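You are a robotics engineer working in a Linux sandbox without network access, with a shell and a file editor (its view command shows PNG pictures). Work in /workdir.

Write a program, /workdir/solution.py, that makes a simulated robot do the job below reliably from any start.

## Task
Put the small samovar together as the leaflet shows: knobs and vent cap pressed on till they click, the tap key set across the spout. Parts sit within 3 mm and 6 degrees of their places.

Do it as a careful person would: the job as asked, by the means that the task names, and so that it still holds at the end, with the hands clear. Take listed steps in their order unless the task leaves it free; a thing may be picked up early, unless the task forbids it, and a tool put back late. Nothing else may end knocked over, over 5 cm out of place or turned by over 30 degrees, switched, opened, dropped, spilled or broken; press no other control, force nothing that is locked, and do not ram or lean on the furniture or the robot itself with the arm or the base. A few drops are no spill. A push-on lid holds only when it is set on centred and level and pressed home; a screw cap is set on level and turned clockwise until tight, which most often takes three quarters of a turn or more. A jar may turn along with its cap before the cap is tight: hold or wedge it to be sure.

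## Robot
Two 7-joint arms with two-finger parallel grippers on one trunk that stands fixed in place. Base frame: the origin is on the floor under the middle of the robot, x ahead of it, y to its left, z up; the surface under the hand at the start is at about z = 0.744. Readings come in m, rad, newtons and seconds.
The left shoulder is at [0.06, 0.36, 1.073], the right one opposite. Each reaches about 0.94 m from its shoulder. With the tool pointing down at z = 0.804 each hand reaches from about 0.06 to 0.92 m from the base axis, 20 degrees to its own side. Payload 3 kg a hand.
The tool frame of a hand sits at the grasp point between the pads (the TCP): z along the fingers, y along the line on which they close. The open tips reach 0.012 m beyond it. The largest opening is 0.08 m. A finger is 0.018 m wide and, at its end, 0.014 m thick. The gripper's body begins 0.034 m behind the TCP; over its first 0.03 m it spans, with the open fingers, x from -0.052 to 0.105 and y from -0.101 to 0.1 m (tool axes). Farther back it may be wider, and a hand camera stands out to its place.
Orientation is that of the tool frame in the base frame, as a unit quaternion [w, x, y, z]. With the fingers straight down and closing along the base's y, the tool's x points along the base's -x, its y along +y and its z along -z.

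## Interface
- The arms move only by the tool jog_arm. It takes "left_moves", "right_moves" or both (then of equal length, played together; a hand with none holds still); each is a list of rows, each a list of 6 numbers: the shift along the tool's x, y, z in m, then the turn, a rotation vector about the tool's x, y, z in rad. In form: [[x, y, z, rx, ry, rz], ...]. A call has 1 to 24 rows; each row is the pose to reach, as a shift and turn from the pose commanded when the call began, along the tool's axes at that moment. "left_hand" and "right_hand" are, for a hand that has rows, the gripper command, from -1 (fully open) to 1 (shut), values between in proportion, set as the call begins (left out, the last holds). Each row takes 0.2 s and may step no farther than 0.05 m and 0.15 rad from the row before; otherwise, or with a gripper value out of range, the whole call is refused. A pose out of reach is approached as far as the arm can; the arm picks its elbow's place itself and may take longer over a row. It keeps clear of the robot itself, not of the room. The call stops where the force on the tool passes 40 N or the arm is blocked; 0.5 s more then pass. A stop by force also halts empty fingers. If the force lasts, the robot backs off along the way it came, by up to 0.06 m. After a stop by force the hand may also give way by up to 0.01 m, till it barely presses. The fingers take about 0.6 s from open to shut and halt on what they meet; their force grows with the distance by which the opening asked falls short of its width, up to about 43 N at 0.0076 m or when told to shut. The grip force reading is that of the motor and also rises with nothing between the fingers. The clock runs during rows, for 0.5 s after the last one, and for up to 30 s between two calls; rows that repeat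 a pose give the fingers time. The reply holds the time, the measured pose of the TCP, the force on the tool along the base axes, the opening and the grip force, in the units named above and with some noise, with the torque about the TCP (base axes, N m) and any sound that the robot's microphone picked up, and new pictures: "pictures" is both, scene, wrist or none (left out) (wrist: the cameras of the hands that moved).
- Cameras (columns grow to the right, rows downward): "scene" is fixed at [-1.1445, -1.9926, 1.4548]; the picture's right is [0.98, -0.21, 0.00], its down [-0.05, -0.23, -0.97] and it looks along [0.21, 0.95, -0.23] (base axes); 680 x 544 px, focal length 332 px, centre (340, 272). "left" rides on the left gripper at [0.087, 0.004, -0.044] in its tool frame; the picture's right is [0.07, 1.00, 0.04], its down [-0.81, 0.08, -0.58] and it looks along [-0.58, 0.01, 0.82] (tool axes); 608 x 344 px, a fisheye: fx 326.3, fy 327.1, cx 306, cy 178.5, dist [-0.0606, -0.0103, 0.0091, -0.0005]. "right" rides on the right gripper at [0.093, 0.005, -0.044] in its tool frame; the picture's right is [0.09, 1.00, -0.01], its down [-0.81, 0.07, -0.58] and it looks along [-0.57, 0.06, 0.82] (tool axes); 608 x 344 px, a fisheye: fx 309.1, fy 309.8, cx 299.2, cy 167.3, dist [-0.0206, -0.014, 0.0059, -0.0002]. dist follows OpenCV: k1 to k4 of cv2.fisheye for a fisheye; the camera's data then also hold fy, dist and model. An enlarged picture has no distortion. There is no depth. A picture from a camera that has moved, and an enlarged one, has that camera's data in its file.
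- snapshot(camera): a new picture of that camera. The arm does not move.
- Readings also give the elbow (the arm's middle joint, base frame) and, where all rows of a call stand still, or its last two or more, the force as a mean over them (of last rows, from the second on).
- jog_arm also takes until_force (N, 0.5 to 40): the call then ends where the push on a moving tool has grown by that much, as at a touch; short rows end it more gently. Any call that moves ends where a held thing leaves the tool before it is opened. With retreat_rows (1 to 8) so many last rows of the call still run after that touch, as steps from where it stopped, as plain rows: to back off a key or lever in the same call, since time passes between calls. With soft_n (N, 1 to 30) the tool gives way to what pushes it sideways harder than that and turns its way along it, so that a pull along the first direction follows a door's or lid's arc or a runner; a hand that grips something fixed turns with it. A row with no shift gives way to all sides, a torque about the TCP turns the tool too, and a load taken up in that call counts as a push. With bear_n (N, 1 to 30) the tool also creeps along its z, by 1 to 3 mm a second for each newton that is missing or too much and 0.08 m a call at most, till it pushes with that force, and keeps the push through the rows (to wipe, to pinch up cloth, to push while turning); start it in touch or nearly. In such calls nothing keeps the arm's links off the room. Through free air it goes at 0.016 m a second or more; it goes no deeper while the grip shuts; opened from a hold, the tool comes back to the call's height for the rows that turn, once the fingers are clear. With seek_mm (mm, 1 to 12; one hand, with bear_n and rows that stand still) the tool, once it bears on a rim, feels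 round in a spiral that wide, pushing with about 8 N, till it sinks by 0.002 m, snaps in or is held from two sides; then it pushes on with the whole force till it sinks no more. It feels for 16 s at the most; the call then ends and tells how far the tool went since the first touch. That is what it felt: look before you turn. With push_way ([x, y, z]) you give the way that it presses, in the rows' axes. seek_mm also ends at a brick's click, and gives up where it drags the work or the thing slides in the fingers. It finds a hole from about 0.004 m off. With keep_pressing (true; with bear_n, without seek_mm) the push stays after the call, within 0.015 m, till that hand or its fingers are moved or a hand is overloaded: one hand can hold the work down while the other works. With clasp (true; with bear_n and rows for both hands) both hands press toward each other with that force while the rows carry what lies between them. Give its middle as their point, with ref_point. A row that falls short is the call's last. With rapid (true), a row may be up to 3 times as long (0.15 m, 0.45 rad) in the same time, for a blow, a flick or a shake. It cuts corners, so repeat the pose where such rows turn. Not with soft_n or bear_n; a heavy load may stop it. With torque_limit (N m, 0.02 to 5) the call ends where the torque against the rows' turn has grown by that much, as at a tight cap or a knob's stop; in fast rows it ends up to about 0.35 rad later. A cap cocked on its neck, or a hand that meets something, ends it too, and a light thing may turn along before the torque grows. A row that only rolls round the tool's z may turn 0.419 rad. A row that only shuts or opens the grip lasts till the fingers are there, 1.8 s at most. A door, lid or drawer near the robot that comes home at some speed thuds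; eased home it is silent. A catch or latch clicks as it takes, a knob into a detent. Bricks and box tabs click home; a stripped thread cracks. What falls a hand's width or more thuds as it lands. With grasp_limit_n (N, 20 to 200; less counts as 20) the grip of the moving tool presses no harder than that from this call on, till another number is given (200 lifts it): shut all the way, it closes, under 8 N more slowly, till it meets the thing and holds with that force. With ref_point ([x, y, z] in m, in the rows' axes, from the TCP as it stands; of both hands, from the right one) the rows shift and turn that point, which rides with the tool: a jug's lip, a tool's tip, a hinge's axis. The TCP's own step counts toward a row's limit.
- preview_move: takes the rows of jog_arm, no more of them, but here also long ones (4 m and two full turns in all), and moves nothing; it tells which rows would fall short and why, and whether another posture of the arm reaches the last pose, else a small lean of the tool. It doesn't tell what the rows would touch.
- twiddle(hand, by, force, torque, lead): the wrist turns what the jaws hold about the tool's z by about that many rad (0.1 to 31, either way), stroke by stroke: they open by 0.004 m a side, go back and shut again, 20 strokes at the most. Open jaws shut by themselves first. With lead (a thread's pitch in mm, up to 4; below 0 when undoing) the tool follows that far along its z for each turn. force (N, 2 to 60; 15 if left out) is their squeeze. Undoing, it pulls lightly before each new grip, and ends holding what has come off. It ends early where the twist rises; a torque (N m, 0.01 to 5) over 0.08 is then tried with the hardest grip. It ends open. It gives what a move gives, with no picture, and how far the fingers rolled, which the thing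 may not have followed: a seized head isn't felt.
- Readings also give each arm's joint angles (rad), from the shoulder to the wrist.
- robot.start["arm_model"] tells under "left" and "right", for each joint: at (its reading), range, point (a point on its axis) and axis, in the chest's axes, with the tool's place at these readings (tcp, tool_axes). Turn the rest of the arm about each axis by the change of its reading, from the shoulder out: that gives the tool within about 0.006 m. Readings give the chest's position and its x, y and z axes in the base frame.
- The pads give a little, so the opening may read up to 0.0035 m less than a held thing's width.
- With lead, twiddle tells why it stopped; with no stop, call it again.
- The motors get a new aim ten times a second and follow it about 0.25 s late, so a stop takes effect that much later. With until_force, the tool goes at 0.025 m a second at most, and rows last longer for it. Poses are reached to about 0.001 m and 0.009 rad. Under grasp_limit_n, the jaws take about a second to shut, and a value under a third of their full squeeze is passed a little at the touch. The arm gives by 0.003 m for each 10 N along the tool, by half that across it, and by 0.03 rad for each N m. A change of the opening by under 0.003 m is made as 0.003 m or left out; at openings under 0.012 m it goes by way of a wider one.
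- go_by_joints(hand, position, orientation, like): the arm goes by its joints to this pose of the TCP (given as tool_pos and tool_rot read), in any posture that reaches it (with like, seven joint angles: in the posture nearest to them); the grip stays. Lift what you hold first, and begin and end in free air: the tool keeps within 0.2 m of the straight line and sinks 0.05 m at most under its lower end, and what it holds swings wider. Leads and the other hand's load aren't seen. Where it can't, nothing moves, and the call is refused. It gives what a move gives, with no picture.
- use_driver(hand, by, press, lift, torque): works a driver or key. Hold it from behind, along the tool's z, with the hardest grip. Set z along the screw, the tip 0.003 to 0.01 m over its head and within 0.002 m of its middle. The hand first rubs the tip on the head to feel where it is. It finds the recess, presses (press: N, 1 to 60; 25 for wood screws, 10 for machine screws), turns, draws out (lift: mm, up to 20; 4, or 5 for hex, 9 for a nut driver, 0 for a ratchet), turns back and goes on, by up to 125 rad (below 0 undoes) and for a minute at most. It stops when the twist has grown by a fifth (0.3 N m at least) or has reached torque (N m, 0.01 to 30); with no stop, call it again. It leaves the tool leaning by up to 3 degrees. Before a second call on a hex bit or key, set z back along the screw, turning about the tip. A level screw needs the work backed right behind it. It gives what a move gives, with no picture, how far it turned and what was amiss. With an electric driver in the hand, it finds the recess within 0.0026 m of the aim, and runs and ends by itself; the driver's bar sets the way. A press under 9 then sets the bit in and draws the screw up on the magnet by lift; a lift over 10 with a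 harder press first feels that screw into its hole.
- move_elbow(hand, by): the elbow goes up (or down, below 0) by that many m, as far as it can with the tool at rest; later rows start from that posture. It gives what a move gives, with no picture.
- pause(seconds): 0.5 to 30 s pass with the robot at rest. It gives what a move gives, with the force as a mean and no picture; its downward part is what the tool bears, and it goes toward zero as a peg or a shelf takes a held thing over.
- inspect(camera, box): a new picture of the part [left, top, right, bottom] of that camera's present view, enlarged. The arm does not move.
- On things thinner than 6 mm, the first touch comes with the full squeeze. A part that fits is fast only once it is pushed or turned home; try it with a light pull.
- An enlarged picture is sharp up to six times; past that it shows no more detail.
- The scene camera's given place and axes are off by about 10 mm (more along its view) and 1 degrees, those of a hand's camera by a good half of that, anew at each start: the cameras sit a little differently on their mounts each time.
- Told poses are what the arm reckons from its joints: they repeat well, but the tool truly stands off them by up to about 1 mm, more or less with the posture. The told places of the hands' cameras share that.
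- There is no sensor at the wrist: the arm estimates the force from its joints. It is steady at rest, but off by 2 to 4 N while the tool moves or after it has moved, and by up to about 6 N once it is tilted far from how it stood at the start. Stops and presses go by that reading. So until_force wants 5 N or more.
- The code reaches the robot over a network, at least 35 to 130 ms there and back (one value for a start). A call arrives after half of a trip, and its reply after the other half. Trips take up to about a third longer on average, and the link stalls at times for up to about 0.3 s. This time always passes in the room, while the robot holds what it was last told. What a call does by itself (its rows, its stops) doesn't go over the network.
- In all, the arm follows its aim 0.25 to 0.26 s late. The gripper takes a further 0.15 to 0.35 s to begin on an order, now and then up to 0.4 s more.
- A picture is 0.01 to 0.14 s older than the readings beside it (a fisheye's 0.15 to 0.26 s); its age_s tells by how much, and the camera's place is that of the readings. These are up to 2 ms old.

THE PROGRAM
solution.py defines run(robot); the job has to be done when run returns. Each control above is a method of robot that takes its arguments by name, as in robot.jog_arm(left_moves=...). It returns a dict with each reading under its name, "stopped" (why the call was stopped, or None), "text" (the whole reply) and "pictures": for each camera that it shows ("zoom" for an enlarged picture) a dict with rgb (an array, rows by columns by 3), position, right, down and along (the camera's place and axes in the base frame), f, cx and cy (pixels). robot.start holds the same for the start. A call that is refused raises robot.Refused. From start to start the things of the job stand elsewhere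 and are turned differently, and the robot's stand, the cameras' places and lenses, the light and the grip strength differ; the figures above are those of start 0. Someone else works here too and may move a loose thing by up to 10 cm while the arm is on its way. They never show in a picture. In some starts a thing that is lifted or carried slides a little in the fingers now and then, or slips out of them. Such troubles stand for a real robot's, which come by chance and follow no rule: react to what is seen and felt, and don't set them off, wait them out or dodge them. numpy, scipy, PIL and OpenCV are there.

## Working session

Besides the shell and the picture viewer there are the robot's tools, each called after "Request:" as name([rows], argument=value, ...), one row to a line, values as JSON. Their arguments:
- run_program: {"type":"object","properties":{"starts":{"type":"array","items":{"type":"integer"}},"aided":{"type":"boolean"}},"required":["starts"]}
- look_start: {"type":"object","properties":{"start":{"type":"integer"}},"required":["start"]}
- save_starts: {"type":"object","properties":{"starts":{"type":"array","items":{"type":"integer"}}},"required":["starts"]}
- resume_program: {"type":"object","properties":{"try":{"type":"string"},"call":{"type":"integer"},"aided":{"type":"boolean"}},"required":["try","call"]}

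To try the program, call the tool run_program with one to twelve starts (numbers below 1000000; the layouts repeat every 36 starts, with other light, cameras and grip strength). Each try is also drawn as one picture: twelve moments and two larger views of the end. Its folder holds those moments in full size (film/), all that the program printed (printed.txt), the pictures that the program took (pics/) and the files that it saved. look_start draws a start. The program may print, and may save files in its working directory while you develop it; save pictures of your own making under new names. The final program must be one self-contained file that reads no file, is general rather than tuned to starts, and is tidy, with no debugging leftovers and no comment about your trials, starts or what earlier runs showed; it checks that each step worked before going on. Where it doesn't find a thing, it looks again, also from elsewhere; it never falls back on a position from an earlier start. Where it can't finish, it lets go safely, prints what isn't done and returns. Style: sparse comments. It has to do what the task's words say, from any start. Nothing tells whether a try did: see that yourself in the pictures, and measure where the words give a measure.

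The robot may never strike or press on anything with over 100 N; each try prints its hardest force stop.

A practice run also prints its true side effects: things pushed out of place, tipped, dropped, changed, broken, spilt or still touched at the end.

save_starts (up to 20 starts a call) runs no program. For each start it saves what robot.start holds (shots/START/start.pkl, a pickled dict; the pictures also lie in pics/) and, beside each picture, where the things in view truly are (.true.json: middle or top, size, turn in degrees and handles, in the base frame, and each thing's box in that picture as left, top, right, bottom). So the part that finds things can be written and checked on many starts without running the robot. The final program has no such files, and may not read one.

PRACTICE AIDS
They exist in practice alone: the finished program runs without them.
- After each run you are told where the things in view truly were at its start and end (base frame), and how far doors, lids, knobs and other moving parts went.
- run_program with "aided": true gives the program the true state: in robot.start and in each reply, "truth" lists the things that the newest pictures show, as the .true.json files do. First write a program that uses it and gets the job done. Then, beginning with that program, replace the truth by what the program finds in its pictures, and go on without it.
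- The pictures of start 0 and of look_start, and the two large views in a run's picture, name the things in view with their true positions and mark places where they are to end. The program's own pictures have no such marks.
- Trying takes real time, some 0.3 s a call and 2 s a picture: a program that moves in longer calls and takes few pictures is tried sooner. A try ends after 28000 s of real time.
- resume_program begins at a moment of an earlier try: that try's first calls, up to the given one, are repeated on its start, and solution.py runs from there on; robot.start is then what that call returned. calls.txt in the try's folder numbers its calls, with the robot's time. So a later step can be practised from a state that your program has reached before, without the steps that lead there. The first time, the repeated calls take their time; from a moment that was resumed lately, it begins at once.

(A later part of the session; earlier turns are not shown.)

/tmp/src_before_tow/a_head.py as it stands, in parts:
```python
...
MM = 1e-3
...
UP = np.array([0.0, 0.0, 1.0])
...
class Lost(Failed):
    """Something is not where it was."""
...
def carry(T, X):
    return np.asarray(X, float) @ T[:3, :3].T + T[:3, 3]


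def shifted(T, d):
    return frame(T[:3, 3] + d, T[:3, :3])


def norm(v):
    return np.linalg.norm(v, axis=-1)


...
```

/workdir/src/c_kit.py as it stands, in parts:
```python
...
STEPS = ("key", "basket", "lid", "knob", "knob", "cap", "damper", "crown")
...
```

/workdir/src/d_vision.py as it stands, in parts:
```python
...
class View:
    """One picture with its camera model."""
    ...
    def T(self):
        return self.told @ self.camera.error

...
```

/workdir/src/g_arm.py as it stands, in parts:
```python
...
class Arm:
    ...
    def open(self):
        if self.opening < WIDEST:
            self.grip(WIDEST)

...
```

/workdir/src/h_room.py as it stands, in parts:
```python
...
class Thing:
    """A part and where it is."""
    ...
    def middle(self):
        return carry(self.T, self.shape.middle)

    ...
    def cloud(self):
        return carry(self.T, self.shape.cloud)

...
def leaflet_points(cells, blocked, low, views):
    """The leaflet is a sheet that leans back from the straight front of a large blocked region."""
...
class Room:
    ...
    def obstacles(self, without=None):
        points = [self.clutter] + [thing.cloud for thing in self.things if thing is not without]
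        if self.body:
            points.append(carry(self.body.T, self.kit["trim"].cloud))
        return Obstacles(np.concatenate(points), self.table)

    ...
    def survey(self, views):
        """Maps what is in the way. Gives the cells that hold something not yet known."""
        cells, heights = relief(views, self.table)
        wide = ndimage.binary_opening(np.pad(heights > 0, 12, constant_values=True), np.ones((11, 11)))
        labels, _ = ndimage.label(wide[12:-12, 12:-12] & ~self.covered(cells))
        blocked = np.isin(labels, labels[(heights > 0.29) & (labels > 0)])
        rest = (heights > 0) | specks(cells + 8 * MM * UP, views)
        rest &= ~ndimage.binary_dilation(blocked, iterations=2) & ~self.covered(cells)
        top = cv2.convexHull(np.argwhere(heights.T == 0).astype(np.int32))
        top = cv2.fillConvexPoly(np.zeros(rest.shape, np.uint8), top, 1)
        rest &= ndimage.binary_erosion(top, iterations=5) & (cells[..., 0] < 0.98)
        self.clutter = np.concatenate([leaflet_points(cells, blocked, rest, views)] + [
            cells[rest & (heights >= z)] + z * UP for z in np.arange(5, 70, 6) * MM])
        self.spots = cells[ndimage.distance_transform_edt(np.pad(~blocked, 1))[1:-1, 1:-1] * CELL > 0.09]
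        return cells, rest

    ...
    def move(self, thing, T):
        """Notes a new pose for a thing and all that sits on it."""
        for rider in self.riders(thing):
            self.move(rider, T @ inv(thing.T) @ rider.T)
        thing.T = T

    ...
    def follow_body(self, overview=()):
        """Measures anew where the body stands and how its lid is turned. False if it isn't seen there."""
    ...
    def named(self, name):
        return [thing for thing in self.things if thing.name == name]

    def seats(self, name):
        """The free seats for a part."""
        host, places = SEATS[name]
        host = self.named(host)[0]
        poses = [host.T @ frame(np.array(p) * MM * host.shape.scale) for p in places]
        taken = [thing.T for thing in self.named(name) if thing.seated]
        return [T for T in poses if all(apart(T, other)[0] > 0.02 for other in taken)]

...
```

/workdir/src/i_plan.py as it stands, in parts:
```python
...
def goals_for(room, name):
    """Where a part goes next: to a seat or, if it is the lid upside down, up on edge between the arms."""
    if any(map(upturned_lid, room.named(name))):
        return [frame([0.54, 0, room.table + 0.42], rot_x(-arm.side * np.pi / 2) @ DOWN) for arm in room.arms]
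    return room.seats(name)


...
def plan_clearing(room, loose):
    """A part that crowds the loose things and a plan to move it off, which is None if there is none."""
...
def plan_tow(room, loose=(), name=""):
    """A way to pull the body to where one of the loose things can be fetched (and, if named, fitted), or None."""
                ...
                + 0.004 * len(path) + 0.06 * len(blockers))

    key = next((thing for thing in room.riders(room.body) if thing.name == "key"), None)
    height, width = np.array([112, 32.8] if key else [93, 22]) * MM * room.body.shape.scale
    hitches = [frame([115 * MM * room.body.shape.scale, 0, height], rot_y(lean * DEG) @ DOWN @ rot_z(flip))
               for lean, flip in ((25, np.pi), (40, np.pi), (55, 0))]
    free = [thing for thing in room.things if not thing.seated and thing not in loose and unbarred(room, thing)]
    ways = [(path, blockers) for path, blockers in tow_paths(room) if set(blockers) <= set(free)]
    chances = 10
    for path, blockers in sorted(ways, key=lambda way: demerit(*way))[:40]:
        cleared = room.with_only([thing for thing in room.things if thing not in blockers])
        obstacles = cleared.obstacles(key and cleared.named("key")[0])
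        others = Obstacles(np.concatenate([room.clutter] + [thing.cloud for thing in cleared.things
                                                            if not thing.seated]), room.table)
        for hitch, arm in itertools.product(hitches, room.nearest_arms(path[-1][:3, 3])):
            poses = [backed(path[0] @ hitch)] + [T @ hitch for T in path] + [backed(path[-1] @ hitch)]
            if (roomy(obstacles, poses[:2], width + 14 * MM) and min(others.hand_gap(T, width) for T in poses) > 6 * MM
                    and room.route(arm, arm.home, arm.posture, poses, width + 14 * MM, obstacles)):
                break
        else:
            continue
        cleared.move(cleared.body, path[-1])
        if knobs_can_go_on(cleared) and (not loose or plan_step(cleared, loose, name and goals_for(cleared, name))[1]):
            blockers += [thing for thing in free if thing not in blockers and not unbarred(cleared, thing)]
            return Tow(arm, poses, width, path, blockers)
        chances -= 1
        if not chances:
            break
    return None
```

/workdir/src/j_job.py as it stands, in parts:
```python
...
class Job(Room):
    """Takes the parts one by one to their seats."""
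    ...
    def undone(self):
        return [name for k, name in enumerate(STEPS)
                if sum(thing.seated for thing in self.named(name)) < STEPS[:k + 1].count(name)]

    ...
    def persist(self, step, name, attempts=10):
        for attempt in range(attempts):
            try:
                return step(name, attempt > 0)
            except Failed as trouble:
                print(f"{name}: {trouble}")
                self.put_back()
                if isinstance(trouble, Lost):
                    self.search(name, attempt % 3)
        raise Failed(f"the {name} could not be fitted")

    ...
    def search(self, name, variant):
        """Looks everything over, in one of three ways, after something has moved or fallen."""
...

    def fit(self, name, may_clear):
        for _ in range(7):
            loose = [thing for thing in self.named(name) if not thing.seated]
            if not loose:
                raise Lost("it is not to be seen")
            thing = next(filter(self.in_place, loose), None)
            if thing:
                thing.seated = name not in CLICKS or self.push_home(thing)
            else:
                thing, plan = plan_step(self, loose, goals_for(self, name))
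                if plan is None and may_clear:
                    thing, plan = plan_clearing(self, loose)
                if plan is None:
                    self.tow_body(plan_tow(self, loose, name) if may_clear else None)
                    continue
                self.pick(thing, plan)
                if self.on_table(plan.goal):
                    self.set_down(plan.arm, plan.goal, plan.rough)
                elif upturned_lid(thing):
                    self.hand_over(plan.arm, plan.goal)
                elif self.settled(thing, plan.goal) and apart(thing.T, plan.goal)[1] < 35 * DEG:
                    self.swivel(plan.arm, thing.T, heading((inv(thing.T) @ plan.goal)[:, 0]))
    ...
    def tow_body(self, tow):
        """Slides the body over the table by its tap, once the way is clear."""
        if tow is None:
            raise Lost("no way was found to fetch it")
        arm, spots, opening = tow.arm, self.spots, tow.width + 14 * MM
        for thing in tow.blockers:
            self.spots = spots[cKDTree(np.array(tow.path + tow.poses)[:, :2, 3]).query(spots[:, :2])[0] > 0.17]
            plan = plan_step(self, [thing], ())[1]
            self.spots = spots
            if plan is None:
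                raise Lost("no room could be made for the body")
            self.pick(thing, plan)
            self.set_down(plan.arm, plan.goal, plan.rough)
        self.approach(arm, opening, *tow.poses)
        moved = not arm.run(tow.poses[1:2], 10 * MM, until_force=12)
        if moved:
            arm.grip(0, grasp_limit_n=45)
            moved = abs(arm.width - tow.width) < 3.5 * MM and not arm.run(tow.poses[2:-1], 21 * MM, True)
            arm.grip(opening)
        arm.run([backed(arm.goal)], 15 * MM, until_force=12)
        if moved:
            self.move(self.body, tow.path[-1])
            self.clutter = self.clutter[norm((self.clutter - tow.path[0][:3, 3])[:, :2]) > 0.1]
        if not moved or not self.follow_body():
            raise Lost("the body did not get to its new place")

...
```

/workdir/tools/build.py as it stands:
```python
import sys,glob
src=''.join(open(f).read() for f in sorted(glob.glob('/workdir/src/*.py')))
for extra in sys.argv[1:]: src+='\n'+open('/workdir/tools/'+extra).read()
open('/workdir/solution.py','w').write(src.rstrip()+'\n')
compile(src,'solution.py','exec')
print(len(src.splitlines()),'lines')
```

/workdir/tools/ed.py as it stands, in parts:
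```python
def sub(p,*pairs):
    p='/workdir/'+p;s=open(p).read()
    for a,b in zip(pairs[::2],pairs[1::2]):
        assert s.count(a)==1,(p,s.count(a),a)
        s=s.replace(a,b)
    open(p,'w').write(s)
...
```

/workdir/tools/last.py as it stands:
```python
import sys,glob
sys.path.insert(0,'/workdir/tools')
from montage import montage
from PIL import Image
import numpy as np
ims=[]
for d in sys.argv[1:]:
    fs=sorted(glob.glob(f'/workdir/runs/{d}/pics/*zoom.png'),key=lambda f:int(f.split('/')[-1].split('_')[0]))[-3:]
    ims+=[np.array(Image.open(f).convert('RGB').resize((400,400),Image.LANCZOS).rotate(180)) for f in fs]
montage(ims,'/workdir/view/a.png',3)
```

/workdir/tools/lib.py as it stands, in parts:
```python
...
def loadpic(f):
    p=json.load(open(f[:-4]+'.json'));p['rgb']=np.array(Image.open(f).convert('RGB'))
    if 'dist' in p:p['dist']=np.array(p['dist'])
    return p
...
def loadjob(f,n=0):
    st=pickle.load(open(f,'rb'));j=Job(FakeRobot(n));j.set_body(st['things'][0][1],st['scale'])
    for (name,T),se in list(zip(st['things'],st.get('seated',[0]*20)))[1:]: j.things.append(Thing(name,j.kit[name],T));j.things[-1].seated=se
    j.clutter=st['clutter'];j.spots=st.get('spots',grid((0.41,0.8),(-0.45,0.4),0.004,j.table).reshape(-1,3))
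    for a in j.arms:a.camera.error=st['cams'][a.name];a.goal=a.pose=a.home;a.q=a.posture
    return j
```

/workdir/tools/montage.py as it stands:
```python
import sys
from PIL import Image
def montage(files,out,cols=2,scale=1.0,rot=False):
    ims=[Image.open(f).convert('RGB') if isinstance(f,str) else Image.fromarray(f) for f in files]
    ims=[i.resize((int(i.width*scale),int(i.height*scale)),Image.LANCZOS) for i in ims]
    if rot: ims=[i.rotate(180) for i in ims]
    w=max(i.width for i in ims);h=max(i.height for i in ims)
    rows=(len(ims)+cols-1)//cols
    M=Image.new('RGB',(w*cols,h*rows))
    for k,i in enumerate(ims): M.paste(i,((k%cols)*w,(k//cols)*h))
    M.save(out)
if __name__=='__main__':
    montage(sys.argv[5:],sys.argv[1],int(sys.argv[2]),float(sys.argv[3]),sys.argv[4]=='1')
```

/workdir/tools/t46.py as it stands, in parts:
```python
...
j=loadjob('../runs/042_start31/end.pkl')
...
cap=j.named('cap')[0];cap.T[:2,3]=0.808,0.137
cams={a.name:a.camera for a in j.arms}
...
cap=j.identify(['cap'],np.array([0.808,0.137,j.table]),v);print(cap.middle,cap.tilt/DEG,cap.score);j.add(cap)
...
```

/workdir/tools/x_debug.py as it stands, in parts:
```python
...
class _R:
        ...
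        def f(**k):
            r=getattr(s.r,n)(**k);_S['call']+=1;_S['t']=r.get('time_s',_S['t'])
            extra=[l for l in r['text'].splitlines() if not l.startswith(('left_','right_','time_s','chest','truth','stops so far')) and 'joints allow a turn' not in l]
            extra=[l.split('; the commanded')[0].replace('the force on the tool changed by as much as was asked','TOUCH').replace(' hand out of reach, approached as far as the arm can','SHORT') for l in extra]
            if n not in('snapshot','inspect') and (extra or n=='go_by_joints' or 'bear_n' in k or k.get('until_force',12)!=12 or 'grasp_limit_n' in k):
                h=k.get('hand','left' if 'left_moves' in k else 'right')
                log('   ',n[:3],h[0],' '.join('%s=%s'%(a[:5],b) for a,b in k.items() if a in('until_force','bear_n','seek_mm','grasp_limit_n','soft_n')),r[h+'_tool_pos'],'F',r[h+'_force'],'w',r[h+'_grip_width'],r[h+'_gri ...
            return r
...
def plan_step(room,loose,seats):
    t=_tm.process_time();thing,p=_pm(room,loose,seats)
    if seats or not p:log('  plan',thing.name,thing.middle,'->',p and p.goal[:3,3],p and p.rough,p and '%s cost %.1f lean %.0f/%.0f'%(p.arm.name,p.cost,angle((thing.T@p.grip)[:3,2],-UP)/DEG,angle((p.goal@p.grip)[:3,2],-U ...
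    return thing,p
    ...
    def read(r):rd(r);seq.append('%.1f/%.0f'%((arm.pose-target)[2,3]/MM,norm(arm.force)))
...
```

```bash
cd /workdir/tools; python - <<'E'
s=open('t46.py').read().split("k=int(sys.argv[1])")[0]
s+='''
ims=[]
for k in (1,2,3,4):
    fs=sorted(glob.glob('../runs/041_start31/pics/*t.png'),key=lambda f:int(f.split('/')[-1].split('_')[0]))[2:][6*k:6*k+6]
    j.survey([View(loadpic(f),cams[f[:-4].split('_')[-1]]) for f in fs])
    im=np.full((500,500,3),255,np.uint8)
    P=lambda X:(int(250-(X[1]-0.1)*1100),int(250-(X[0]-0.8)*1100))
    for X in j.body.cloud[::3]:cv2.circle(im,P(X),1,(220,200,0),-1)
    for X in carry(j.body.T,j.kit['trim'].cloud):cv2.circle(im,P(X),1,(200,150,0),-1)
    for X in j.clutter[np.argsort(j.clutter[:,2])]:
        h=X[2]-j.table;cv2.circle(im,P(X),1,(0,0,255) if h<0.01 else (0,160,0) if h<0.04 else (255,0,0) if h<0.07 else (120,120,120),-1)
    cv2.circle(im,P(cap.middle),9,(255,0,255),2)
    ims.append(im)
montage(ims,'../view/a.png',2)
'''
open('t47.py','w').write(s)
E
python t47.py; sed -n '/^def relief/,/^def on_bare/p' ../src/d_vision.py; grep -n "^def \|^class \|    def " ../src/d_vision.py
```

```text
[0.8076 0.1371 0.745 ] 0.00015579673100036317 0.8973936542950935
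def relief(views, table):
    """Cells of the table top, and how high what stands on each may be."""
    cells = grid(*TABLE_AREA, CELL, table)
    heights = np.zeros(cells.shape[:2])
    solid = np.ones(heights.shape, bool)
    for level in np.r_[5:70:5, 70:301:15] * MM:
        for view in views:
            solid[solid] = ~view.sample(view.bare(), view.project(cells[solid] + level * UP), False)
        heights[solid] = level
    return cells, heights


def on_bare(X, views):
3:class Camera:
6:    def __init__(self):
10:class View:
13:    def __init__(self, picture, camera):
25:    def T(self):
29:    def eye(self):
32:    def bend(self, t):
35:    def pixels(self, Y):
43:    def project(self, X):
46:    def inside(self, uv, border=3):
49:    def pixel_size(self, X):
53:    def gaps(self):
67:    def pull(self, blur):
74:    def bare(self):
89:    def sample(self, image, uv, outside):
94:    def silhouette(self, shape, T):
103:class Trace:
106:    def __init__(self, shape, T, view, others=(), count=170):
124:    def support(self):
130:    def slide(self, shifts, blur):
137:    def offsets(self, reach):
156:def nudged(T, pivot, x, axes=np.eye(3)):
163:def adjust(shape, views, place, x, doubt, reaches, others=(), count=170):
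179:def disc_grid(radius, step):
185:def scan(shape, guesses, views, radius, level, others=()):
202:def locate(shape, guesses, views, radius, doubt, level=True, axes=np.eye(3), others=(), tries=3):
213:        def place(x, _=0):
218:    def support(T):
227:def turn_by_pins(shape, T, view, others, span):
231:    def support(degrees):
239:def relief(views, table):
251:def on_bare(X, views):
257:def specks(X, views):
267:def sighting(shape, T, view):
274:def calibrate(shape, T, views, reaches, sightings=()):
278:    def pose(x):
281:    def error(x, camera):
285:    def place(x, k):
289:    def misfit(x):
306:def tap_support(body, T, views):
312:def tap_first(body, T, views):
316:def body_spot(views):
320:    def empty(radius, heights):
328:def find_body(views):
```

View /workdir/view/a.png

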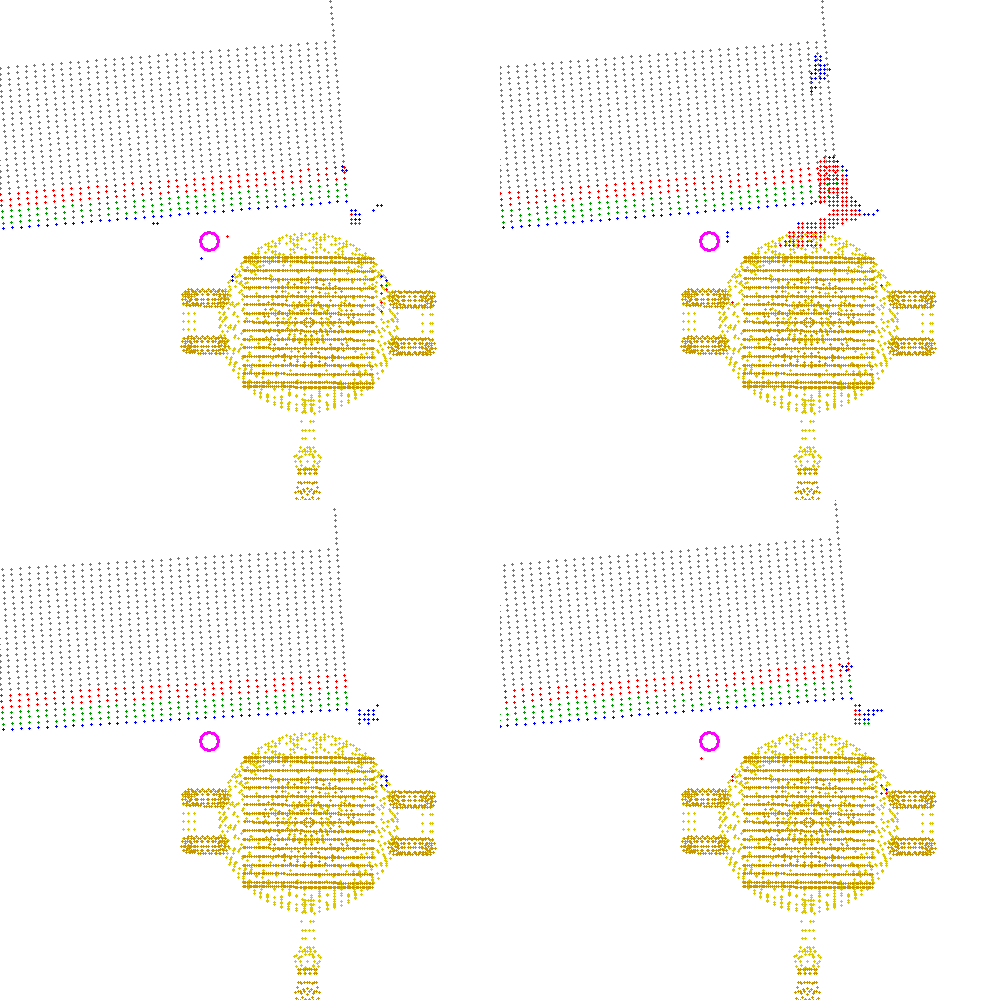

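```bash
cd /workdir/tools; python - <<'E'
from ed import *
import os
os.chdir('/workdir')
sub('src/h_room.py', '''        self.clutter = np.concatenate([leaflet_points(cells, blocked, rest, views)] + [
            cells[rest & (heights >= z)] + z * UP for z in np.arange(5, 70, 6) * MM])
''', '''        patches = ndimage.label(rest, np.ones((3, 3)))[0]
        sizeable = rest & (np.bincount(patches.ravel())[patches] > 7)
        self.clutter = np.concatenate([leaflet_points(cells, blocked, rest, views)] + [
            cells[sizeable & (heights >= z)] + z * UP for z in np.arange(5, 70, 6) * MM])
''')
sub('src/i_plan.py', '''        cleared.move(cleared.body, path[-1])
''', '''        cleared.move(cleared.body, path[-1])
        cleared.clutter = room.clutter[~screened]
''', '''    chances = 10
''', '''    screened = (norm(room.clutter - room.body.spot) < 0.16) & (room.clutter[:, 2] < room.table + 0.07)
    chances = 10
''')
sub('src/j_job.py', '''        if moved:
            self.move(self.body, tow.path[-1])
            self.clutter = self.clutter[norm((self.clutter - tow.path[0][:3, 3])[:, :2]) > 0.1]
        if not moved or not self.follow_body():
            raise Lost("the body did not get to its new place")
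''', '''        if not moved:
            raise Lost("the body did not get to its new place")
        self.move(self.body, tow.path[-1])
        self.search("body", 0)
''', '''                return step(name, attempt > 0)
''', '''                return step(name, attempt)
''', '''    def fit(self, name, may_clear):
        for _ in range(7):
''', '''    def fit(self, name, attempt):
        if attempt in (4, 8) and all(thing.seated for thing in self.named(name)):
            self.tow_body(plan_tow(self))
        for _ in range(7):
''', '''                if plan is None and may_clear:
''', '''                if plan is None and attempt:
''', '''plan_tow(self, loose, name) if may_clear else None''', '''plan_tow(self, loose, name) if attempt else None''')
E
for k in 1 2 3 4; do python t46.py $k > /tmp/o$k.txt 2>&1 & done; wait; tail -qn1 /tmp/o[1-4].txt | cut -c1-600; cd ..; python tools/build.py x_debug.py; cat tools/x_drop.py
```

```text
roomy 1 ; route True; knobs 1 [ 0.6147 -0.0662]; plan_ 1 [ 0.6147 -0.0662]; (array([ 0.6147, -0.0662]), [])
roomy 1 ; route True; knobs 1 [ 0.5624 -0.0605]; plan_ 1 [ 0.5624 -0.0605]; (array([ 0.5624, -0.0605]), [])
roomy 1 ; route True; knobs 1 [ 0.6147 -0.0662]; plan_ 1 [ 0.6147 -0.0662]; (array([ 0.6147, -0.0662]), [])
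roomy 1 ; route True; knobs 1 [ 0.6147 -0.0662]; plan_ 1 [ 0.6147 -0.0662]; (array([ 0.6147, -0.0662]), [])
2279 lines
import random as _rn
_D=dict(left=None,todo=None)
_grasp=Job.grasp
def _g(s,thing,plan):
    if _D['todo'] is None:
        _D['r']=_rn.Random(int(s.table*1e6));_D['todo']=_D['r'].sample(DROPS,NDROP)
    _grasp(s,thing,plan)
    _D['left']=None
    if thing.name in _D['todo']:
        _D['todo'].remove(thing.name);_D['left']=_D['r'].randint(*WHEN);_D['arm']=plan.arm;log('INJECT',thing.name,_D['left'])
Job.grasp=_g
_ga=_R.__getattr__
def _jog(s,**k):
    f=_ga(s,'jog_arm');a=_D.get('arm')
    if _D['left'] is None or a.name+'_moves' not in k: return f(**k)
    m=a.name+'_moves';n=len(k[m])
    if 'until_force' in k or a.name+'_hand' in k: _D['left']=0
    if _D['left']>n: _D['left']-=n;return f(**k)
    if _D['left']: f(**{**k,m:k[m][:_D['left']]})
    _D['left']=None
    f(**{m:[[0]*6]*2,a.name+'_hand':max(-1,1-2*(a.width+0.008)/0.08)})
    r=f(**{m:[[0]*6]*2,a.name+'_hand':1});r['stopped']='the held thing left the tool';log('DROPPED',r[a.name+'_tool_pos']);return r
_R.jog_arm=_jog
DROPS=['key','knob','basket','lid','crown','damper','cap'];NDROP=3;WHEN=(4,34)
```

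Request:
resume_program(try="041_start31", call=295, aided=true)

```text
start 31: the program ran to its end; ended at 3372 s after 1140 calls; force stops 0; side effects: none; picture: runs/043_start31/film.png
truly, at the start (base frame, m): trefoil tap key middle [0.427, -0.231, 0.766], turned -179.0 degrees; charcoal basket middle [0.507, 0.398, 0.77], turned -140.0 degrees; samovar lid ring middle [0.695, 0.322, 0.752], turned -179.0 degrees; chimney damper middle [0.53, 0.253, 0.75], turned -76.0 degrees; pierced crown middle [0.759, -0.189, 0.77], turned 165.0 degrees; black lid knob middle [0.403, -0.093, 0.746], turned 16.0 degrees; black lid knob middle [0.557, -0.312, 0.746], turned 82.0 degrees; copper vent cap middle [0.755, 0.2, 0.745], turned 117.0 degrees; samovar body middle [0.696, 0.047, 0.853], turned -90.0 degrees
truly, at the end (base frame, m): trefoil tap key middle [0.483, -0.03, 0.847], turned -99.0 degrees; charcoal basket middle [0.608, -0.028, 0.949], turned -169.0 degrees; samovar lid ring middle [0.608, -0.028, 0.936], turned -177.0 degrees; chimney damper middle [0.53, 0.253, 0.75], turned -76.0 degrees; pierced crown middle [0.759, -0.189, 0.77], turned 165.0 degrees; black lid knob middle [0.659, -0.025, 0.946], turned -26.0 degrees; black lid knob middle [0.558, -0.03, 0.946], turned 169.0 degrees; copper vent cap middle [0.808, 0.137, 0.745], turned 120.0 degrees
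body: the body is no longer to be seen
key: it is not to be seen
basket: it is not to be seen
lid: it is not to be seen
knob: it is not to be seen
knob: it is not to be seen
knob: it is not to be seen
knob: it is not to be seen
knob: it is not to be seen
knob: it is not to be seen
knob: it is not to be seen
knob: it is not to be seen
knob: it is not to be seen
knob: it is not to be seen
Stopped: the knob could not be fitted. Not done: knob, knob, cap, damper, crown.
```

```bash
cd /workdir; grep -v "go_ " runs/043_start31/log.txt | sed 's/F \[[^]]*\]//' | cut -c1-150 | head -70
```

```text
[58 731s] identify crown 0.84 [ 0.7589 -0.1889  0.7709] tilt 0
[65 753s] identify damper 0.86 [0.5296 0.2525 0.7512] tilt 0
[74 783s] identify cap 0.90 [0.8076 0.1367 0.7458] tilt 0
[115 939s] take_stock body 1.00 crown 0.84 damper 0.86 cap 0.90
[115 939s]   plan cap [0.8076 0.1367 0.7458] -> None None None 2.0s
[119 975s]     jog r grasp=45 [0.6111, 0.0477, 0.8411]  w 0.0238 28.4 
[145 1027s]   fit001 follow_body body sup 0.62 d=[20.8 15.5 -0. ] r=[   0.    0. -138.]
[145 1027s]   fit002 follow_body body sup 0.62 d=[ 0. -0. -0.] r=[ 0. -0.  0.]
[148 1036s]   fit003 follow_body body sup 0.46 d=[ 0.8  0.4 -0. ] r=[-0.  -0.  20.2]
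[148 1036s] follow_body False lid []
[172 1074s]   fit004 follow_body body sup 0.47 d=[ 0.4  0.6 -0. ] r=[-0.  -0.  20.2]
[172 1074s] follow_body False lid []
[197 1119s]   fit005 follow_body body sup 0.45 d=[ 0.8  0.5 -0. ] r=[-0.  -0.  20.2]
[197 1119s] follow_body False lid []
[197 1119s] tow_body FAILED the body is no longer to be seen
[197 1119s] fit FAILED it is not to be seen
[198 1119s]   fit006 search_seats key sup 0.75 d=[0.8 0.4 3. ] r=[ 0.5 -0.3 -0.5]
[198 1119s] search_seats key True
[198 1119s]   plan key [ 0.5278 -0.1387  0.8513] -> [ 0.5272 -0.1389  0.819 ] False right cost 0.5 lean 21/20 0.3s
[202 1134s]   fit007 pick key sup 0.40 d=[-3.3 -3.6 -0. ] r=[ 0.   0.  -2.7]
[202 1134s] identify key 0.78 [ 0.5292 -0.1384  0.8481] tilt 0
[205 1146s]     jog r grasp=45 [0.5285, -0.1389, 0.8569]  w 0.0343 28.1 
[208 1150s] swivel 
[210 1152s]   fit008 look_at_result key sup 0.74 d=[ 1.3 -0.2  0.5] r=[-0.3  0.2 -0.3]
[210 1152s] fit key 
[210 1152s] fit FAILED it is not to be seen
[214 1158s]   fit009 search_seats basket sup 0.88 d=[-0.2  0.   0.2] r=[-0.   0.6  0. ]
[214 1158s] search_seats basket True
[214 1158s] fit basket 
[214 1158s] fit FAILED it is not to be seen
[215 1158s]   fit010 search_seats lid sup 0.74 d=[ 0.3 -0.1 -0.1] r=[-0.   0.2 90.2]
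[215 1158s] search_seats lid True
[215 1158s]   plan lid [ 0.6211 -0.0545  0.9372] -> [ 0.6208 -0.0545  0.9217] False right cost 1.4 lean 0/0 1.0s
[219 1167s]   fit011 pick lid sup 0.69 d=[-0.   0.2 -0. ] r=[ 0.  -0.  -0.2]
[222 1174s]     jog r grasp=45 [0.6213, -0.0541, 0.9553]  w 0.0467 28.1 
[226 1182s]   fit012 look_at_seat body sup 0.45 d=[-0.  -0.2  0. ] r=[0. 0. 0.]
[227 1182s]   fit013 look_at_load lid sup 0.66 d=[-0.  -0.2 -0. ] r=[-0.4  0.  -0. ]
[229 1188s]     jog r until=7 [0.6214, -0.0545, 0.9554]  w 0.0467 28.6 stopped in row 17 (right hand): TOUCH
[233 1192s]   fit014 look_at_result lid sup 0.68 d=[ 0.5  0.1 -0.1] r=[-0.   0.2  0.8]
[233 1192s] fit lid 
[233 1192s] fit FAILED it is not to be seen
[237 1197s]   fit015 search_seats knob sup 0.09 d=[-0.3  0.7  3.8] r=[0.  0.5 0. ]
[240 1200s]   fit016 search_seats knob sup 0.11 d=[-0.  -0.3  0.6] r=[ 0.5 -0.3 -0. ]
[240 1200s] search_seats knob False
[264 1241s]   fit017 follow_body body sup 0.76 d=[ 0.9  0.8 -0. ] r=[-0.  -0.  20.2]
[264 1241s] follow_body True lid [np.float64(0.8)]
[307 1362s] take_stock body 1.00 crown 0.84 damper 0.86 cap 0.90 key 1.00 basket 1.00 lid 1.00
[316 1382s] fit FAILED it is not to be seen
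[317 1382s]   fit018 search_seats knob sup 0.02 d=[-0.1  0.7  0.5] r=[-0.6 -0.3  0. ]
[318 1382s]   fit019 search_seats knob sup 0.09 d=[-0.8  0.9 11.2] r=[-0.7  0.1  0. ]
[318 1382s] search_seats knob False
[343 1426s]   fit020 follow_body body sup 0.74 d=[-0.  -0.2  0. ] r=[-0. -0. 20.]
[343 1426s] follow_body True lid [np.float64(0.8)]
[377 1525s] take_stock body 1.00 crown 0.84 damper 0.86 cap 0.90 key 1.00 basket 1.00 lid 1.00
[386 1546s] fit FAILED it is not to be seen
[387 1546s]   fit021 search_seats knob sup 0.02 d=[0.  0.4 6.9] r=[ 0.   0.1 -0. ]
[388 1546s]   fit022 search_seats knob sup 0.10 d=[-0.8  1.1 11.4] r=[-0.5  0.1  0. ]
[388 1546s] search_seats knob False
[413 1591s]   fit023 follow_body body sup 0.74 d=[0.2 0.1 0. ] r=[-0. -0. 20.]
[413 1591s] follow_body True lid [np.float64(0.8)]
[425 1618s]     jog l  [0.2644, -0.3178, 1.0834]  w 0.08 0.1 leftSHORT: row 2 (row 2: the arm would meet the other arm; short by 0.003 m and 0.0 rad)
[458 1727s] take_stock body 1.00 crown 0.84 damper 0.86 cap 0.90 key 1.00 basket 1.00 lid 1.00
[468 1754s] fit FAILED it is not to be seen
[471 1759s]   fit024 search_seats knob sup 0.08 d=[-0.   0.3  1.4] r=[ 0.1  0.6 -0. ]
[474 1762s]   fit025 search_seats knob sup 0.08 d=[-0.2  0.7  7.8] r=[ 0.2  0.2 -0. ]
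[474 1762s] search_seats knob False
[498 1803s]   fit026 follow_body body sup 0.73 d=[-0.4 -0.1 -0. ] r=[-0. -0. 20.]
[498 1803s] follow_body True lid [np.float64(0.8)]
[535 1907s] take_stock body 1.00 crown 0.84 damper 0.86 cap 0.90 key 1.00 basket 1.00 lid 1.00
[550 1952s]     jog l grasp=45 [0.5304, -0.1367, 0.8574]  w 0.034 28.2 
```

```bash
cd /workdir; cat > tools/x_seated.py <<'E'
_ts=Job.take_stock
def _t(s,*a):
    if len(s.things)==1:
        for n in STEPS[:5]:
            t=Thing(n,s.kit[n],s.seats(n)[0]);t.seated=True;s.things.append(t)
    return _ts(s,*a)
Job.take_stock=_t
_ps=Job.persist
def _p(s,step,name,*a):
    if name in s.undone():return _ps(s,step,name,*a)
Job.persist=_p
E
python tools/build.py x_debug.py x_seated.py
```

```text
2291 lines
```

Request:
resume_program(try="041_start31", call=295, aided=true)

```text
start 31: the program ran to its end; ended at 1119 s after 237 calls; force stops 0; side effects: none; picture: runs/044_start31/film.png
truly, at the start (base frame, m): trefoil tap key middle [0.427, -0.231, 0.766], turned -179.0 degrees; charcoal basket middle [0.507, 0.398, 0.77], turned -140.0 degrees; samovar lid ring middle [0.695, 0.322, 0.752], turned -179.0 degrees; chimney damper middle [0.53, 0.253, 0.75], turned -76.0 degrees; pierced crown middle [0.759, -0.189, 0.77], turned 165.0 degrees; black lid knob middle [0.403, -0.093, 0.746], turned 16.0 degrees; black lid knob middle [0.557, -0.312, 0.746], turned 82.0 degrees; copper vent cap middle [0.755, 0.2, 0.745], turned 117.0 degrees; samovar body middle [0.696, 0.047, 0.853], turned -90.0 degrees
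truly, at the end (base frame, m): trefoil tap key middle [0.522, -0.142, 0.847], turned -54.0 degrees; charcoal basket middle [0.623, -0.067, 0.949], turned -134.0 degrees; samovar lid ring middle [0.623, -0.067, 0.936], turned -52.0 degrees; chimney damper middle [0.623, -0.067, 0.988], turned -100.0 degrees; pierced crown middle [0.624, -0.067, 0.968], turned 82.0 degrees; black lid knob middle [0.592, -0.027, 0.946], turned 99.0 degrees; black lid knob middle [0.654, -0.106, 0.946], turned -66.0 degrees; copper vent cap middle [0.584, -0.098, 0.943], turned 142.0 degrees
cap: no way was found to fetch it
The samovar is put together.
```

```bash
cd /workdir/tools; nproc; cat > t48.py <<'E'
from lib import *
import os
from multiprocessing import Pool
runs={}
for d in sorted(glob.glob('../runs/03[4-9]_*')+glob.glob('../runs/042*')):
    if os.path.exists(d+'/state.pkl'):runs[int(d.split('start')[1])%36]=d
def one(a):
    n,seed=a;rng=np.random.default_rng(seed);j=loadjob(runs[n]+'/state.pkl')
    e=loadjob(runs[n]+'/end.pkl')
    old=j.body.T;j.body.T=e.body.T
    low=j.clutter[:,2]<j.table+0.07
    tr=cKDTree(j.clutter[j.clutter[:,2]<j.table+0.006]);cnt=np.array([len(x) for x in tr.query_ball_point(np.c_[j.clutter[:,:2],0*j.clutter[:,2]+j.table+0.005],0.012)])
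    leaf=np.abs((j.clutter[:,2]-j.table)/0.01-np.round((j.clutter[:,2]-j.table)/0.01))<1e-3
    j.clutter=j.clutter[leaf|((cnt>7)&(norm((j.clutter-old[:3,3])[:,:2])>0.1))]
    k=rng.integers(8)
    for name in STEPS[:k]:
        t=[t for t in j.named(name) if not t.seated]
        if not t:return None
        t=t[rng.integers(len(t))];t.T=j.seats(name)[0];t.seated=True
    name=STEPS[k];loose=[t for t in j.named(name) if not t.seated]
    if not loose:return None
    t=loose[0];loose=[t];T0=t.T;ob=j.obstacles(t)
    for _ in range(100):
        a=rng.uniform(0,7);t.T=shifted(T0,rng.uniform(0.06,0.1)*np.array([np.cos(a),np.sin(a),0]))
        if ob.tree.query(t.cloud)[0].min()>0.006 and t.middle[0]<0.97 and abs(t.middle[1])<0.63:break
    how='step';p=plan_step(j,loose,goals_for(j,name))[1]
    if not p:how='clear';p=plan_clearing(j,loose)[1]
    if not p:how='tow';p=plan_tow(j,loose,name)
    if not p:how='FAIL'
    return how,n,seed,name,t.middle.round(3),j.body.T[:2,3].round(3)
if __name__=='__main__':
    with Pool(int(sys.argv[2])) as P:
        for r in P.imap_unordered(one,[(n,s*100+n) for s in range(int(sys.argv[1])) for n in runs]):
            if r:print(*r,flush=True)
E
OMP_NUM_THREADS=1 OPENBLAS_NUM_THREADS=1 timeout 570 python t48.py 16 $(nproc) > /tmp/mc.txt 2>&1; cut -d' ' -f1 /tmp/mc.txt | sort | uniq -c; grep FAIL /tmp/mc.txt
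```

```text
2
      2 FAIL
    353 step
     12 tow
FAIL 16 316 key [ 0.97  -0.165  0.773] [ 0.73  -0.172]
FAIL 19 519 cap [ 0.97  -0.045  0.746] [0.493 0.068]
```

```bash
cd /workdir; python tools/build.py x_debug.py
```

```text
2279 lines
```

Request:
run_program(starts=[183,186,195,199,202], aided=true)

```text
start 183: the program ran to its end; ended at 1109 s after 489 calls; force stops 0; side effects: none; picture: runs/045_start183/film.png
truly, at the start (base frame, m): trefoil tap key middle [0.653, -0.3, 0.773], turned 12.0 degrees; charcoal basket middle [0.462, -0.051, 0.777], turned -36.0 degrees; samovar lid ring middle [0.694, 0.275, 0.759], turned 162.0 degrees; chimney damper middle [0.883, -0.102, 0.757], turned 6.0 degrees; pierced crown middle [0.609, 0.199, 0.777], turned 89.0 degrees; black lid knob middle [0.703, -0.322, 0.753], turned 104.0 degrees; black lid knob middle [0.596, 0.319, 0.753], turned 40.0 degrees; copper vent cap middle [0.495, 0.3, 0.752], turned 137.0 degrees; samovar body middle [0.656, -0.127, 0.859], turned -49.0 degrees
truly, at the end (base frame, m): trefoil tap key middle [0.423, 0.262, 0.853], turned -140.0 degrees; samovar lid ring middle [0.507, 0.169, 0.941], turned -138.0 degrees; pierced crown middle [0.508, 0.169, 0.972], turned 147.0 degrees; black lid knob middle [0.544, 0.202, 0.951], turned 12.0 degrees; copper vent cap middle [0.474, 0.205, 0.947], turned 180.0 degrees
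basket: it is no longer where it was
The samovar is put together.

start 186: the program ran to its end; ended at 726 s after 336 calls; force stops 0; side effects: none; picture: runs/045_start186/film.png
truly, at the start (base frame, m): trefoil tap key middle [0.852, -0.205, 0.757], turned 148.0 degrees; charcoal basket middle [0.63, -0.357, 0.761], turned 179.0 degrees; samovar lid ring middle [0.714, 0.077, 0.745], turned -9.0 degrees; chimney damper middle [0.448, -0.145, 0.743], turned 48.0 degrees; pierced crown middle [0.578, 0.007, 0.761], turned -33.0 degrees; black lid knob middle [0.528, -0.062, 0.739], turned -133.0 degrees; black lid knob middle [0.532, 0.087, 0.739], turned -60.0 degrees; samovar body middle [0.682, -0.212, 0.838], turned -99.0 degrees
truly, at the end (base frame, m): trefoil tap key middle [0.515, -0.046, 0.832], turned 57.0 degrees; samovar lid ring middle [0.613, -0.109, 0.914], turned -122.0 degrees; chimney damper middle [0.613, -0.108, 0.963], turned 43.0 degrees; pierced crown middle [0.614, -0.108, 0.943], turned 10.0 degrees; black lid knob middle [0.638, -0.069, 0.924], turned 46.0 degrees; black lid knob middle [0.589, -0.148, 0.924], turned 130.0 degrees; copper vent cap middle [0.574, -0.084, 0.92], turned 16.0 degrees
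The samovar is put together.

start 195: the program ran to its end; ended at 789 s after 361 calls; force stops 0; side effects: none; picture: runs/045_start195/film.png
truly, at the start (base frame, m): trefoil tap key middle [0.789, -0.334, 0.767], turned 149.0 degrees; charcoal basket middle [0.755, -0.223, 0.771], turned -108.0 degrees; samovar lid ring middle [0.715, 0.327, 0.753], turned 11.0 degrees; chimney damper middle [0.537, -0.016, 0.751], turned 153.0 degrees; pierced crown middle [0.48, 0.219, 0.771], turned 102.0 degrees; black lid knob middle [0.811, 0.085, 0.748], turned -99.0 degrees; black lid knob middle [0.399, -0.006, 0.748], turned 110.0 degrees; copper vent cap middle [0.595, -0.14, 0.746], turned -127.0 degrees; samovar body middle [0.687, 0.012, 0.852], turned -91.0 degrees
truly, at the end (base frame, m): trefoil tap key middle [0.573, -0.182, 0.846], turned 131.0 degrees; charcoal basket middle [0.666, -0.1, 0.945], turned -172.0 degrees; samovar lid ring middle [0.667, -0.1, 0.932], turned -49.0 degrees; chimney damper middle [0.667, -0.1, 0.983], turned 149.0 degrees; pierced crown middle [0.667, -0.1, 0.963], turned 69.0 degrees; black lid knob middle [0.699, -0.136, 0.942], turned -68.0 degrees; black lid knob middle [0.634, -0.063, 0.942], turned 101.0 degrees; copper vent cap middle [0.63, -0.132, 0.939], turned -117.0 degrees
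The samovar is put together.

start 199: the program ran to its end; ended at 973 s after 432 calls; force stops 0; side effects: none; picture: runs/045_start199/film.png
truly, at the start (base frame, m): trefoil tap key middle [0.67, -0.361, 0.767], turned -104.0 degrees; charcoal basket middle [0.872, -0.272, 0.771], turned -143.0 degrees; samovar lid ring middle [0.687, 0.262, 0.753], turned -145.0 degrees; chimney damper middle [0.43, -0.113, 0.751], turned -60.0 degrees; pierced crown middle [0.428, 0.207, 0.771], turned 27.0 degrees; black lid knob middle [0.51, -0.186, 0.747], turned 76.0 degrees; black lid knob middle [0.548, 0.322, 0.747], turned 10.0 degrees; copper vent cap middle [0.89, -0.053, 0.746], turned 152.0 degrees; samovar body middle [0.66, -0.074, 0.854], turned -92.0 degrees
truly, at the end (base frame, m): trefoil tap key middle [0.4, 0.123, 0.848], turned -121.0 degrees; charcoal basket middle [0.508, 0.059, 0.949], turned -99.0 degrees; samovar lid ring middle [0.509, 0.058, 0.936], turned -121.0 degrees; pierced crown middle [0.508, 0.058, 0.968], turned 74.0 degrees; black lid knob middle [0.535, 0.101, 0.946], turned 16.0 degrees; black lid knob middle [0.483, 0.015, 0.946], turned -91.0 degrees; copper vent cap middle [0.466, 0.084, 0.943], turned -105.0 degrees
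cap: no way was found to fetch it
The samovar is put together.

start 202: the program ran to its end; ended at 942 s after 424 calls; force stops 0; side effects: none; picture: runs/045_start202/film.png
truly, at the start (base frame, m): trefoil tap key middle [0.494, -0.31, 0.769], turned -148.0 degrees; charcoal basket middle [0.75, 0.075, 0.772], turned 49.0 degrees; samovar lid ring middle [0.701, 0.218, 0.756], turned -3.0 degrees; chimney damper middle [0.555, -0.393, 0.754], turned -176.0 degrees; pierced crown middle [0.905, -0.194, 0.772], turned 81.0 degrees; black lid knob middle [0.815, -0.536, 0.751], turned -37.0 degrees; black lid knob middle [0.596, 0.046, 0.751], turned -145.0 degrees; copper vent cap middle [0.449, 0.188, 0.75], turned -86.0 degrees; samovar body middle [0.683, -0.181, 0.846], turned -80.0 degrees
truly, at the end (base frame, m): trefoil tap key middle [0.399, -0.198, 0.841], turned 120.0 degrees; charcoal basket middle [0.496, -0.141, 0.932], turned 20.0 degrees; samovar lid ring middle [0.495, -0.141, 0.92], turned -59.0 degrees; chimney damper middle [0.497, -0.141, 0.966], turned -143.0 degrees; pierced crown middle [0.495, -0.141, 0.948], turned 115.0 degrees; black lid knob middle [0.518, -0.179, 0.929], turned -93.0 degrees; black lid knob middle [0.473, -0.102, 0.929], turned 91.0 degrees; copper vent cap middle [0.457, -0.164, 0.925], turned -27.0 degrees
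cap: it is not in the fingers
The samovar is put together.
```

```bash
cd /workdir; for d in runs/045_*; do echo $d; grep "follow_body\|tow_body\|limit\|maxrss" $d/log.txt | cut -c1-110; done; python tools/last.py 045_start183 045_start186 045_start199
```

```text
runs/045_start183
[121 299s]   fit001 follow_body body sup 0.76 d=[23.6 -9.9 -0. ] r=[  0.   -0.  140.9]
[121 299s]   fit002 follow_body body sup 0.76 d=[-0.  0. -0.] r=[ 0.  0. -0.]
[125 313s]   fit003 follow_body body sup 0.79 d=[ 0.3  0.6 -0. ] r=[-0. -0. 20.]
[125 313s] follow_body True lid [np.float64(-68.7)]
[125 313s] tow_body 
[182 436s]   fit010 follow_body body sup 0.80 d=[ 0.  -0.5 -0. ] r=[ 0. -0. 20.]
[182 436s] follow_body True lid [np.float64(-68.7)]
[244 598s]   fit013 follow_body body sup 0.80 d=[ 6.2 -4.4 -0. ] r=[ 0.   0.  21.3]
[244 598s] follow_body True lid [np.float64(-60.0)]
[244 598s] tow_body 
[487 1105s]   fit043 follow_body body sup 0.78 d=[-0.2  0.7  0. ] r=[ 0. -0. 20.]
[487 1105s] follow_body True lid [np.float64(-0.1)]
[489 1109s] maxrss 414 cpu 199
runs/045_start186
[134 310s]   fit003 follow_body body sup 0.72 d=[11.3  1.4 -0. ] r=[  0.   -0.  147.2]
[134 310s]   fit004 follow_body body sup 0.72 d=[-0.  0. -0.] r=[ 0.  0. -0.]
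[137 319s]   fit005 follow_body body sup 0.81 d=[1.2 0.7 0. ] r=[ 0.  0. 20.]
[137 319s] follow_body True lid [np.float64(113.4)]
[145 339s] tow_body 
[333 717s]   fit034 follow_body body sup 0.78 d=[-0.3 -0.7  0. ] r=[-0.  0. 20.]
[333 717s] follow_body True lid [np.float64(0.5)]
[336 726s] maxrss 399 cpu 167
runs/045_start195
[135 317s]   fit003 follow_body body sup 0.70 d=[ -4.2 -10.9  -0. ] r=[   0.    -0.  -138.7]
[135 317s]   fit004 follow_body body sup 0.70 d=[-0.  0. -0.] r=[-0. -0.  0.]
[138 326s]   fit005 follow_body body sup 0.72 d=[ 0.2 -0.1  0. ] r=[-0.   0.  20.1]
[138 326s] follow_body True lid [np.float64(59.2)]
[138 326s] tow_body 
[358 782s]   fit037 follow_body body sup 0.69 d=[-0.6 -0.9 -0. ] r=[-0.   0.  20.1]
[358 782s] follow_body True lid [np.float64(-0.4)]
[361 788s] maxrss 417 cpu 110
runs/045_start199
[122 304s]   fit001 follow_body body sup 0.73 d=[17.5 11.  -0. ] r=[ -0.    0.  149.5]
[122 304s]   fit002 follow_body body sup 0.73 d=[-0.  0. -0.] r=[-0. -0. -0.]
[127 320s]   fit003 follow_body body sup 0.79 d=[ 0.4  0.3 -0. ] r=[-0. -0. 20.]
[127 320s] follow_body True lid [np.float64(-23.9)]
[127 320s] tow_body 
[270 631s] tow_body FAILED no way was found to fetch it
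[299 689s]   fit024 follow_body body sup 0.81 d=[-0.1  0.4 -0. ] r=[-0.  0. 20.]
[299 689s] follow_body True lid [np.float64(-0.2)]
[337 787s]   fit025 follow_body body sup 0.78 d=[ 3.8 -2.6 -0. ] r=[-0.   0.  19.9]
[337 787s] follow_body True lid [np.float64(-0.0)]
[337 787s] tow_body 
[430 968s]   fit038 follow_body body sup 0.78 d=[ 0.  0. -0.] r=[-0.  0. 20.]
[430 968s] follow_body True lid [np.float64(-0.5)]
[432 973s] maxrss 419 cpu 143
runs/045_start202
[120 297s]   fit001 follow_body body sup 0.75 d=[16.7  6.7 -0. ] r=[ -0.   -0.  151.9]
[120 297s]   fit002 follow_body body sup 0.75 d=[-0. -0. -0.] r=[ 0. -0. -0.]
[123 306s]   fit003 follow_body body sup 0.82 d=[ 1.   0.4 -0. ] r=[ 0.   0.  20.1]
[123 306s] follow_body True lid [np.float64(115.5)]
[123 306s] tow_body 
[154 394s]   fit004 follow_body body sup 0.59 d=[15.   7.8 -0. ] r=[  -0.     0.  -149.3]
[154 394s]   fit005 follow_body body sup 0.59 d=[-0. -0. -0.] r=[ 0.  0. -0.]
[157 402s]   fit006 follow_body body sup 0.82 d=[0.7 0.8 0. ] r=[ 0.  0. 20.]
[157 402s] follow_body True lid [np.float64(56.9)]
[157 402s] tow_body 
[343 786s]   fit028 follow_body body sup 0.82 d=[ 0.1 -0.8  0. ] r=[ 0. -0. 20.]
[343 786s] follow_body True lid [np.float64(0.4)]
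[422 938s]   fit040 follow_body body sup 0.81 d=[-0.2  0.1 -0. ] r=[ 0. -0. 20.]
[422 938s] follow_body True lid [np.float64(0.5)]
[424 942s] maxrss 408 cpu 171
```

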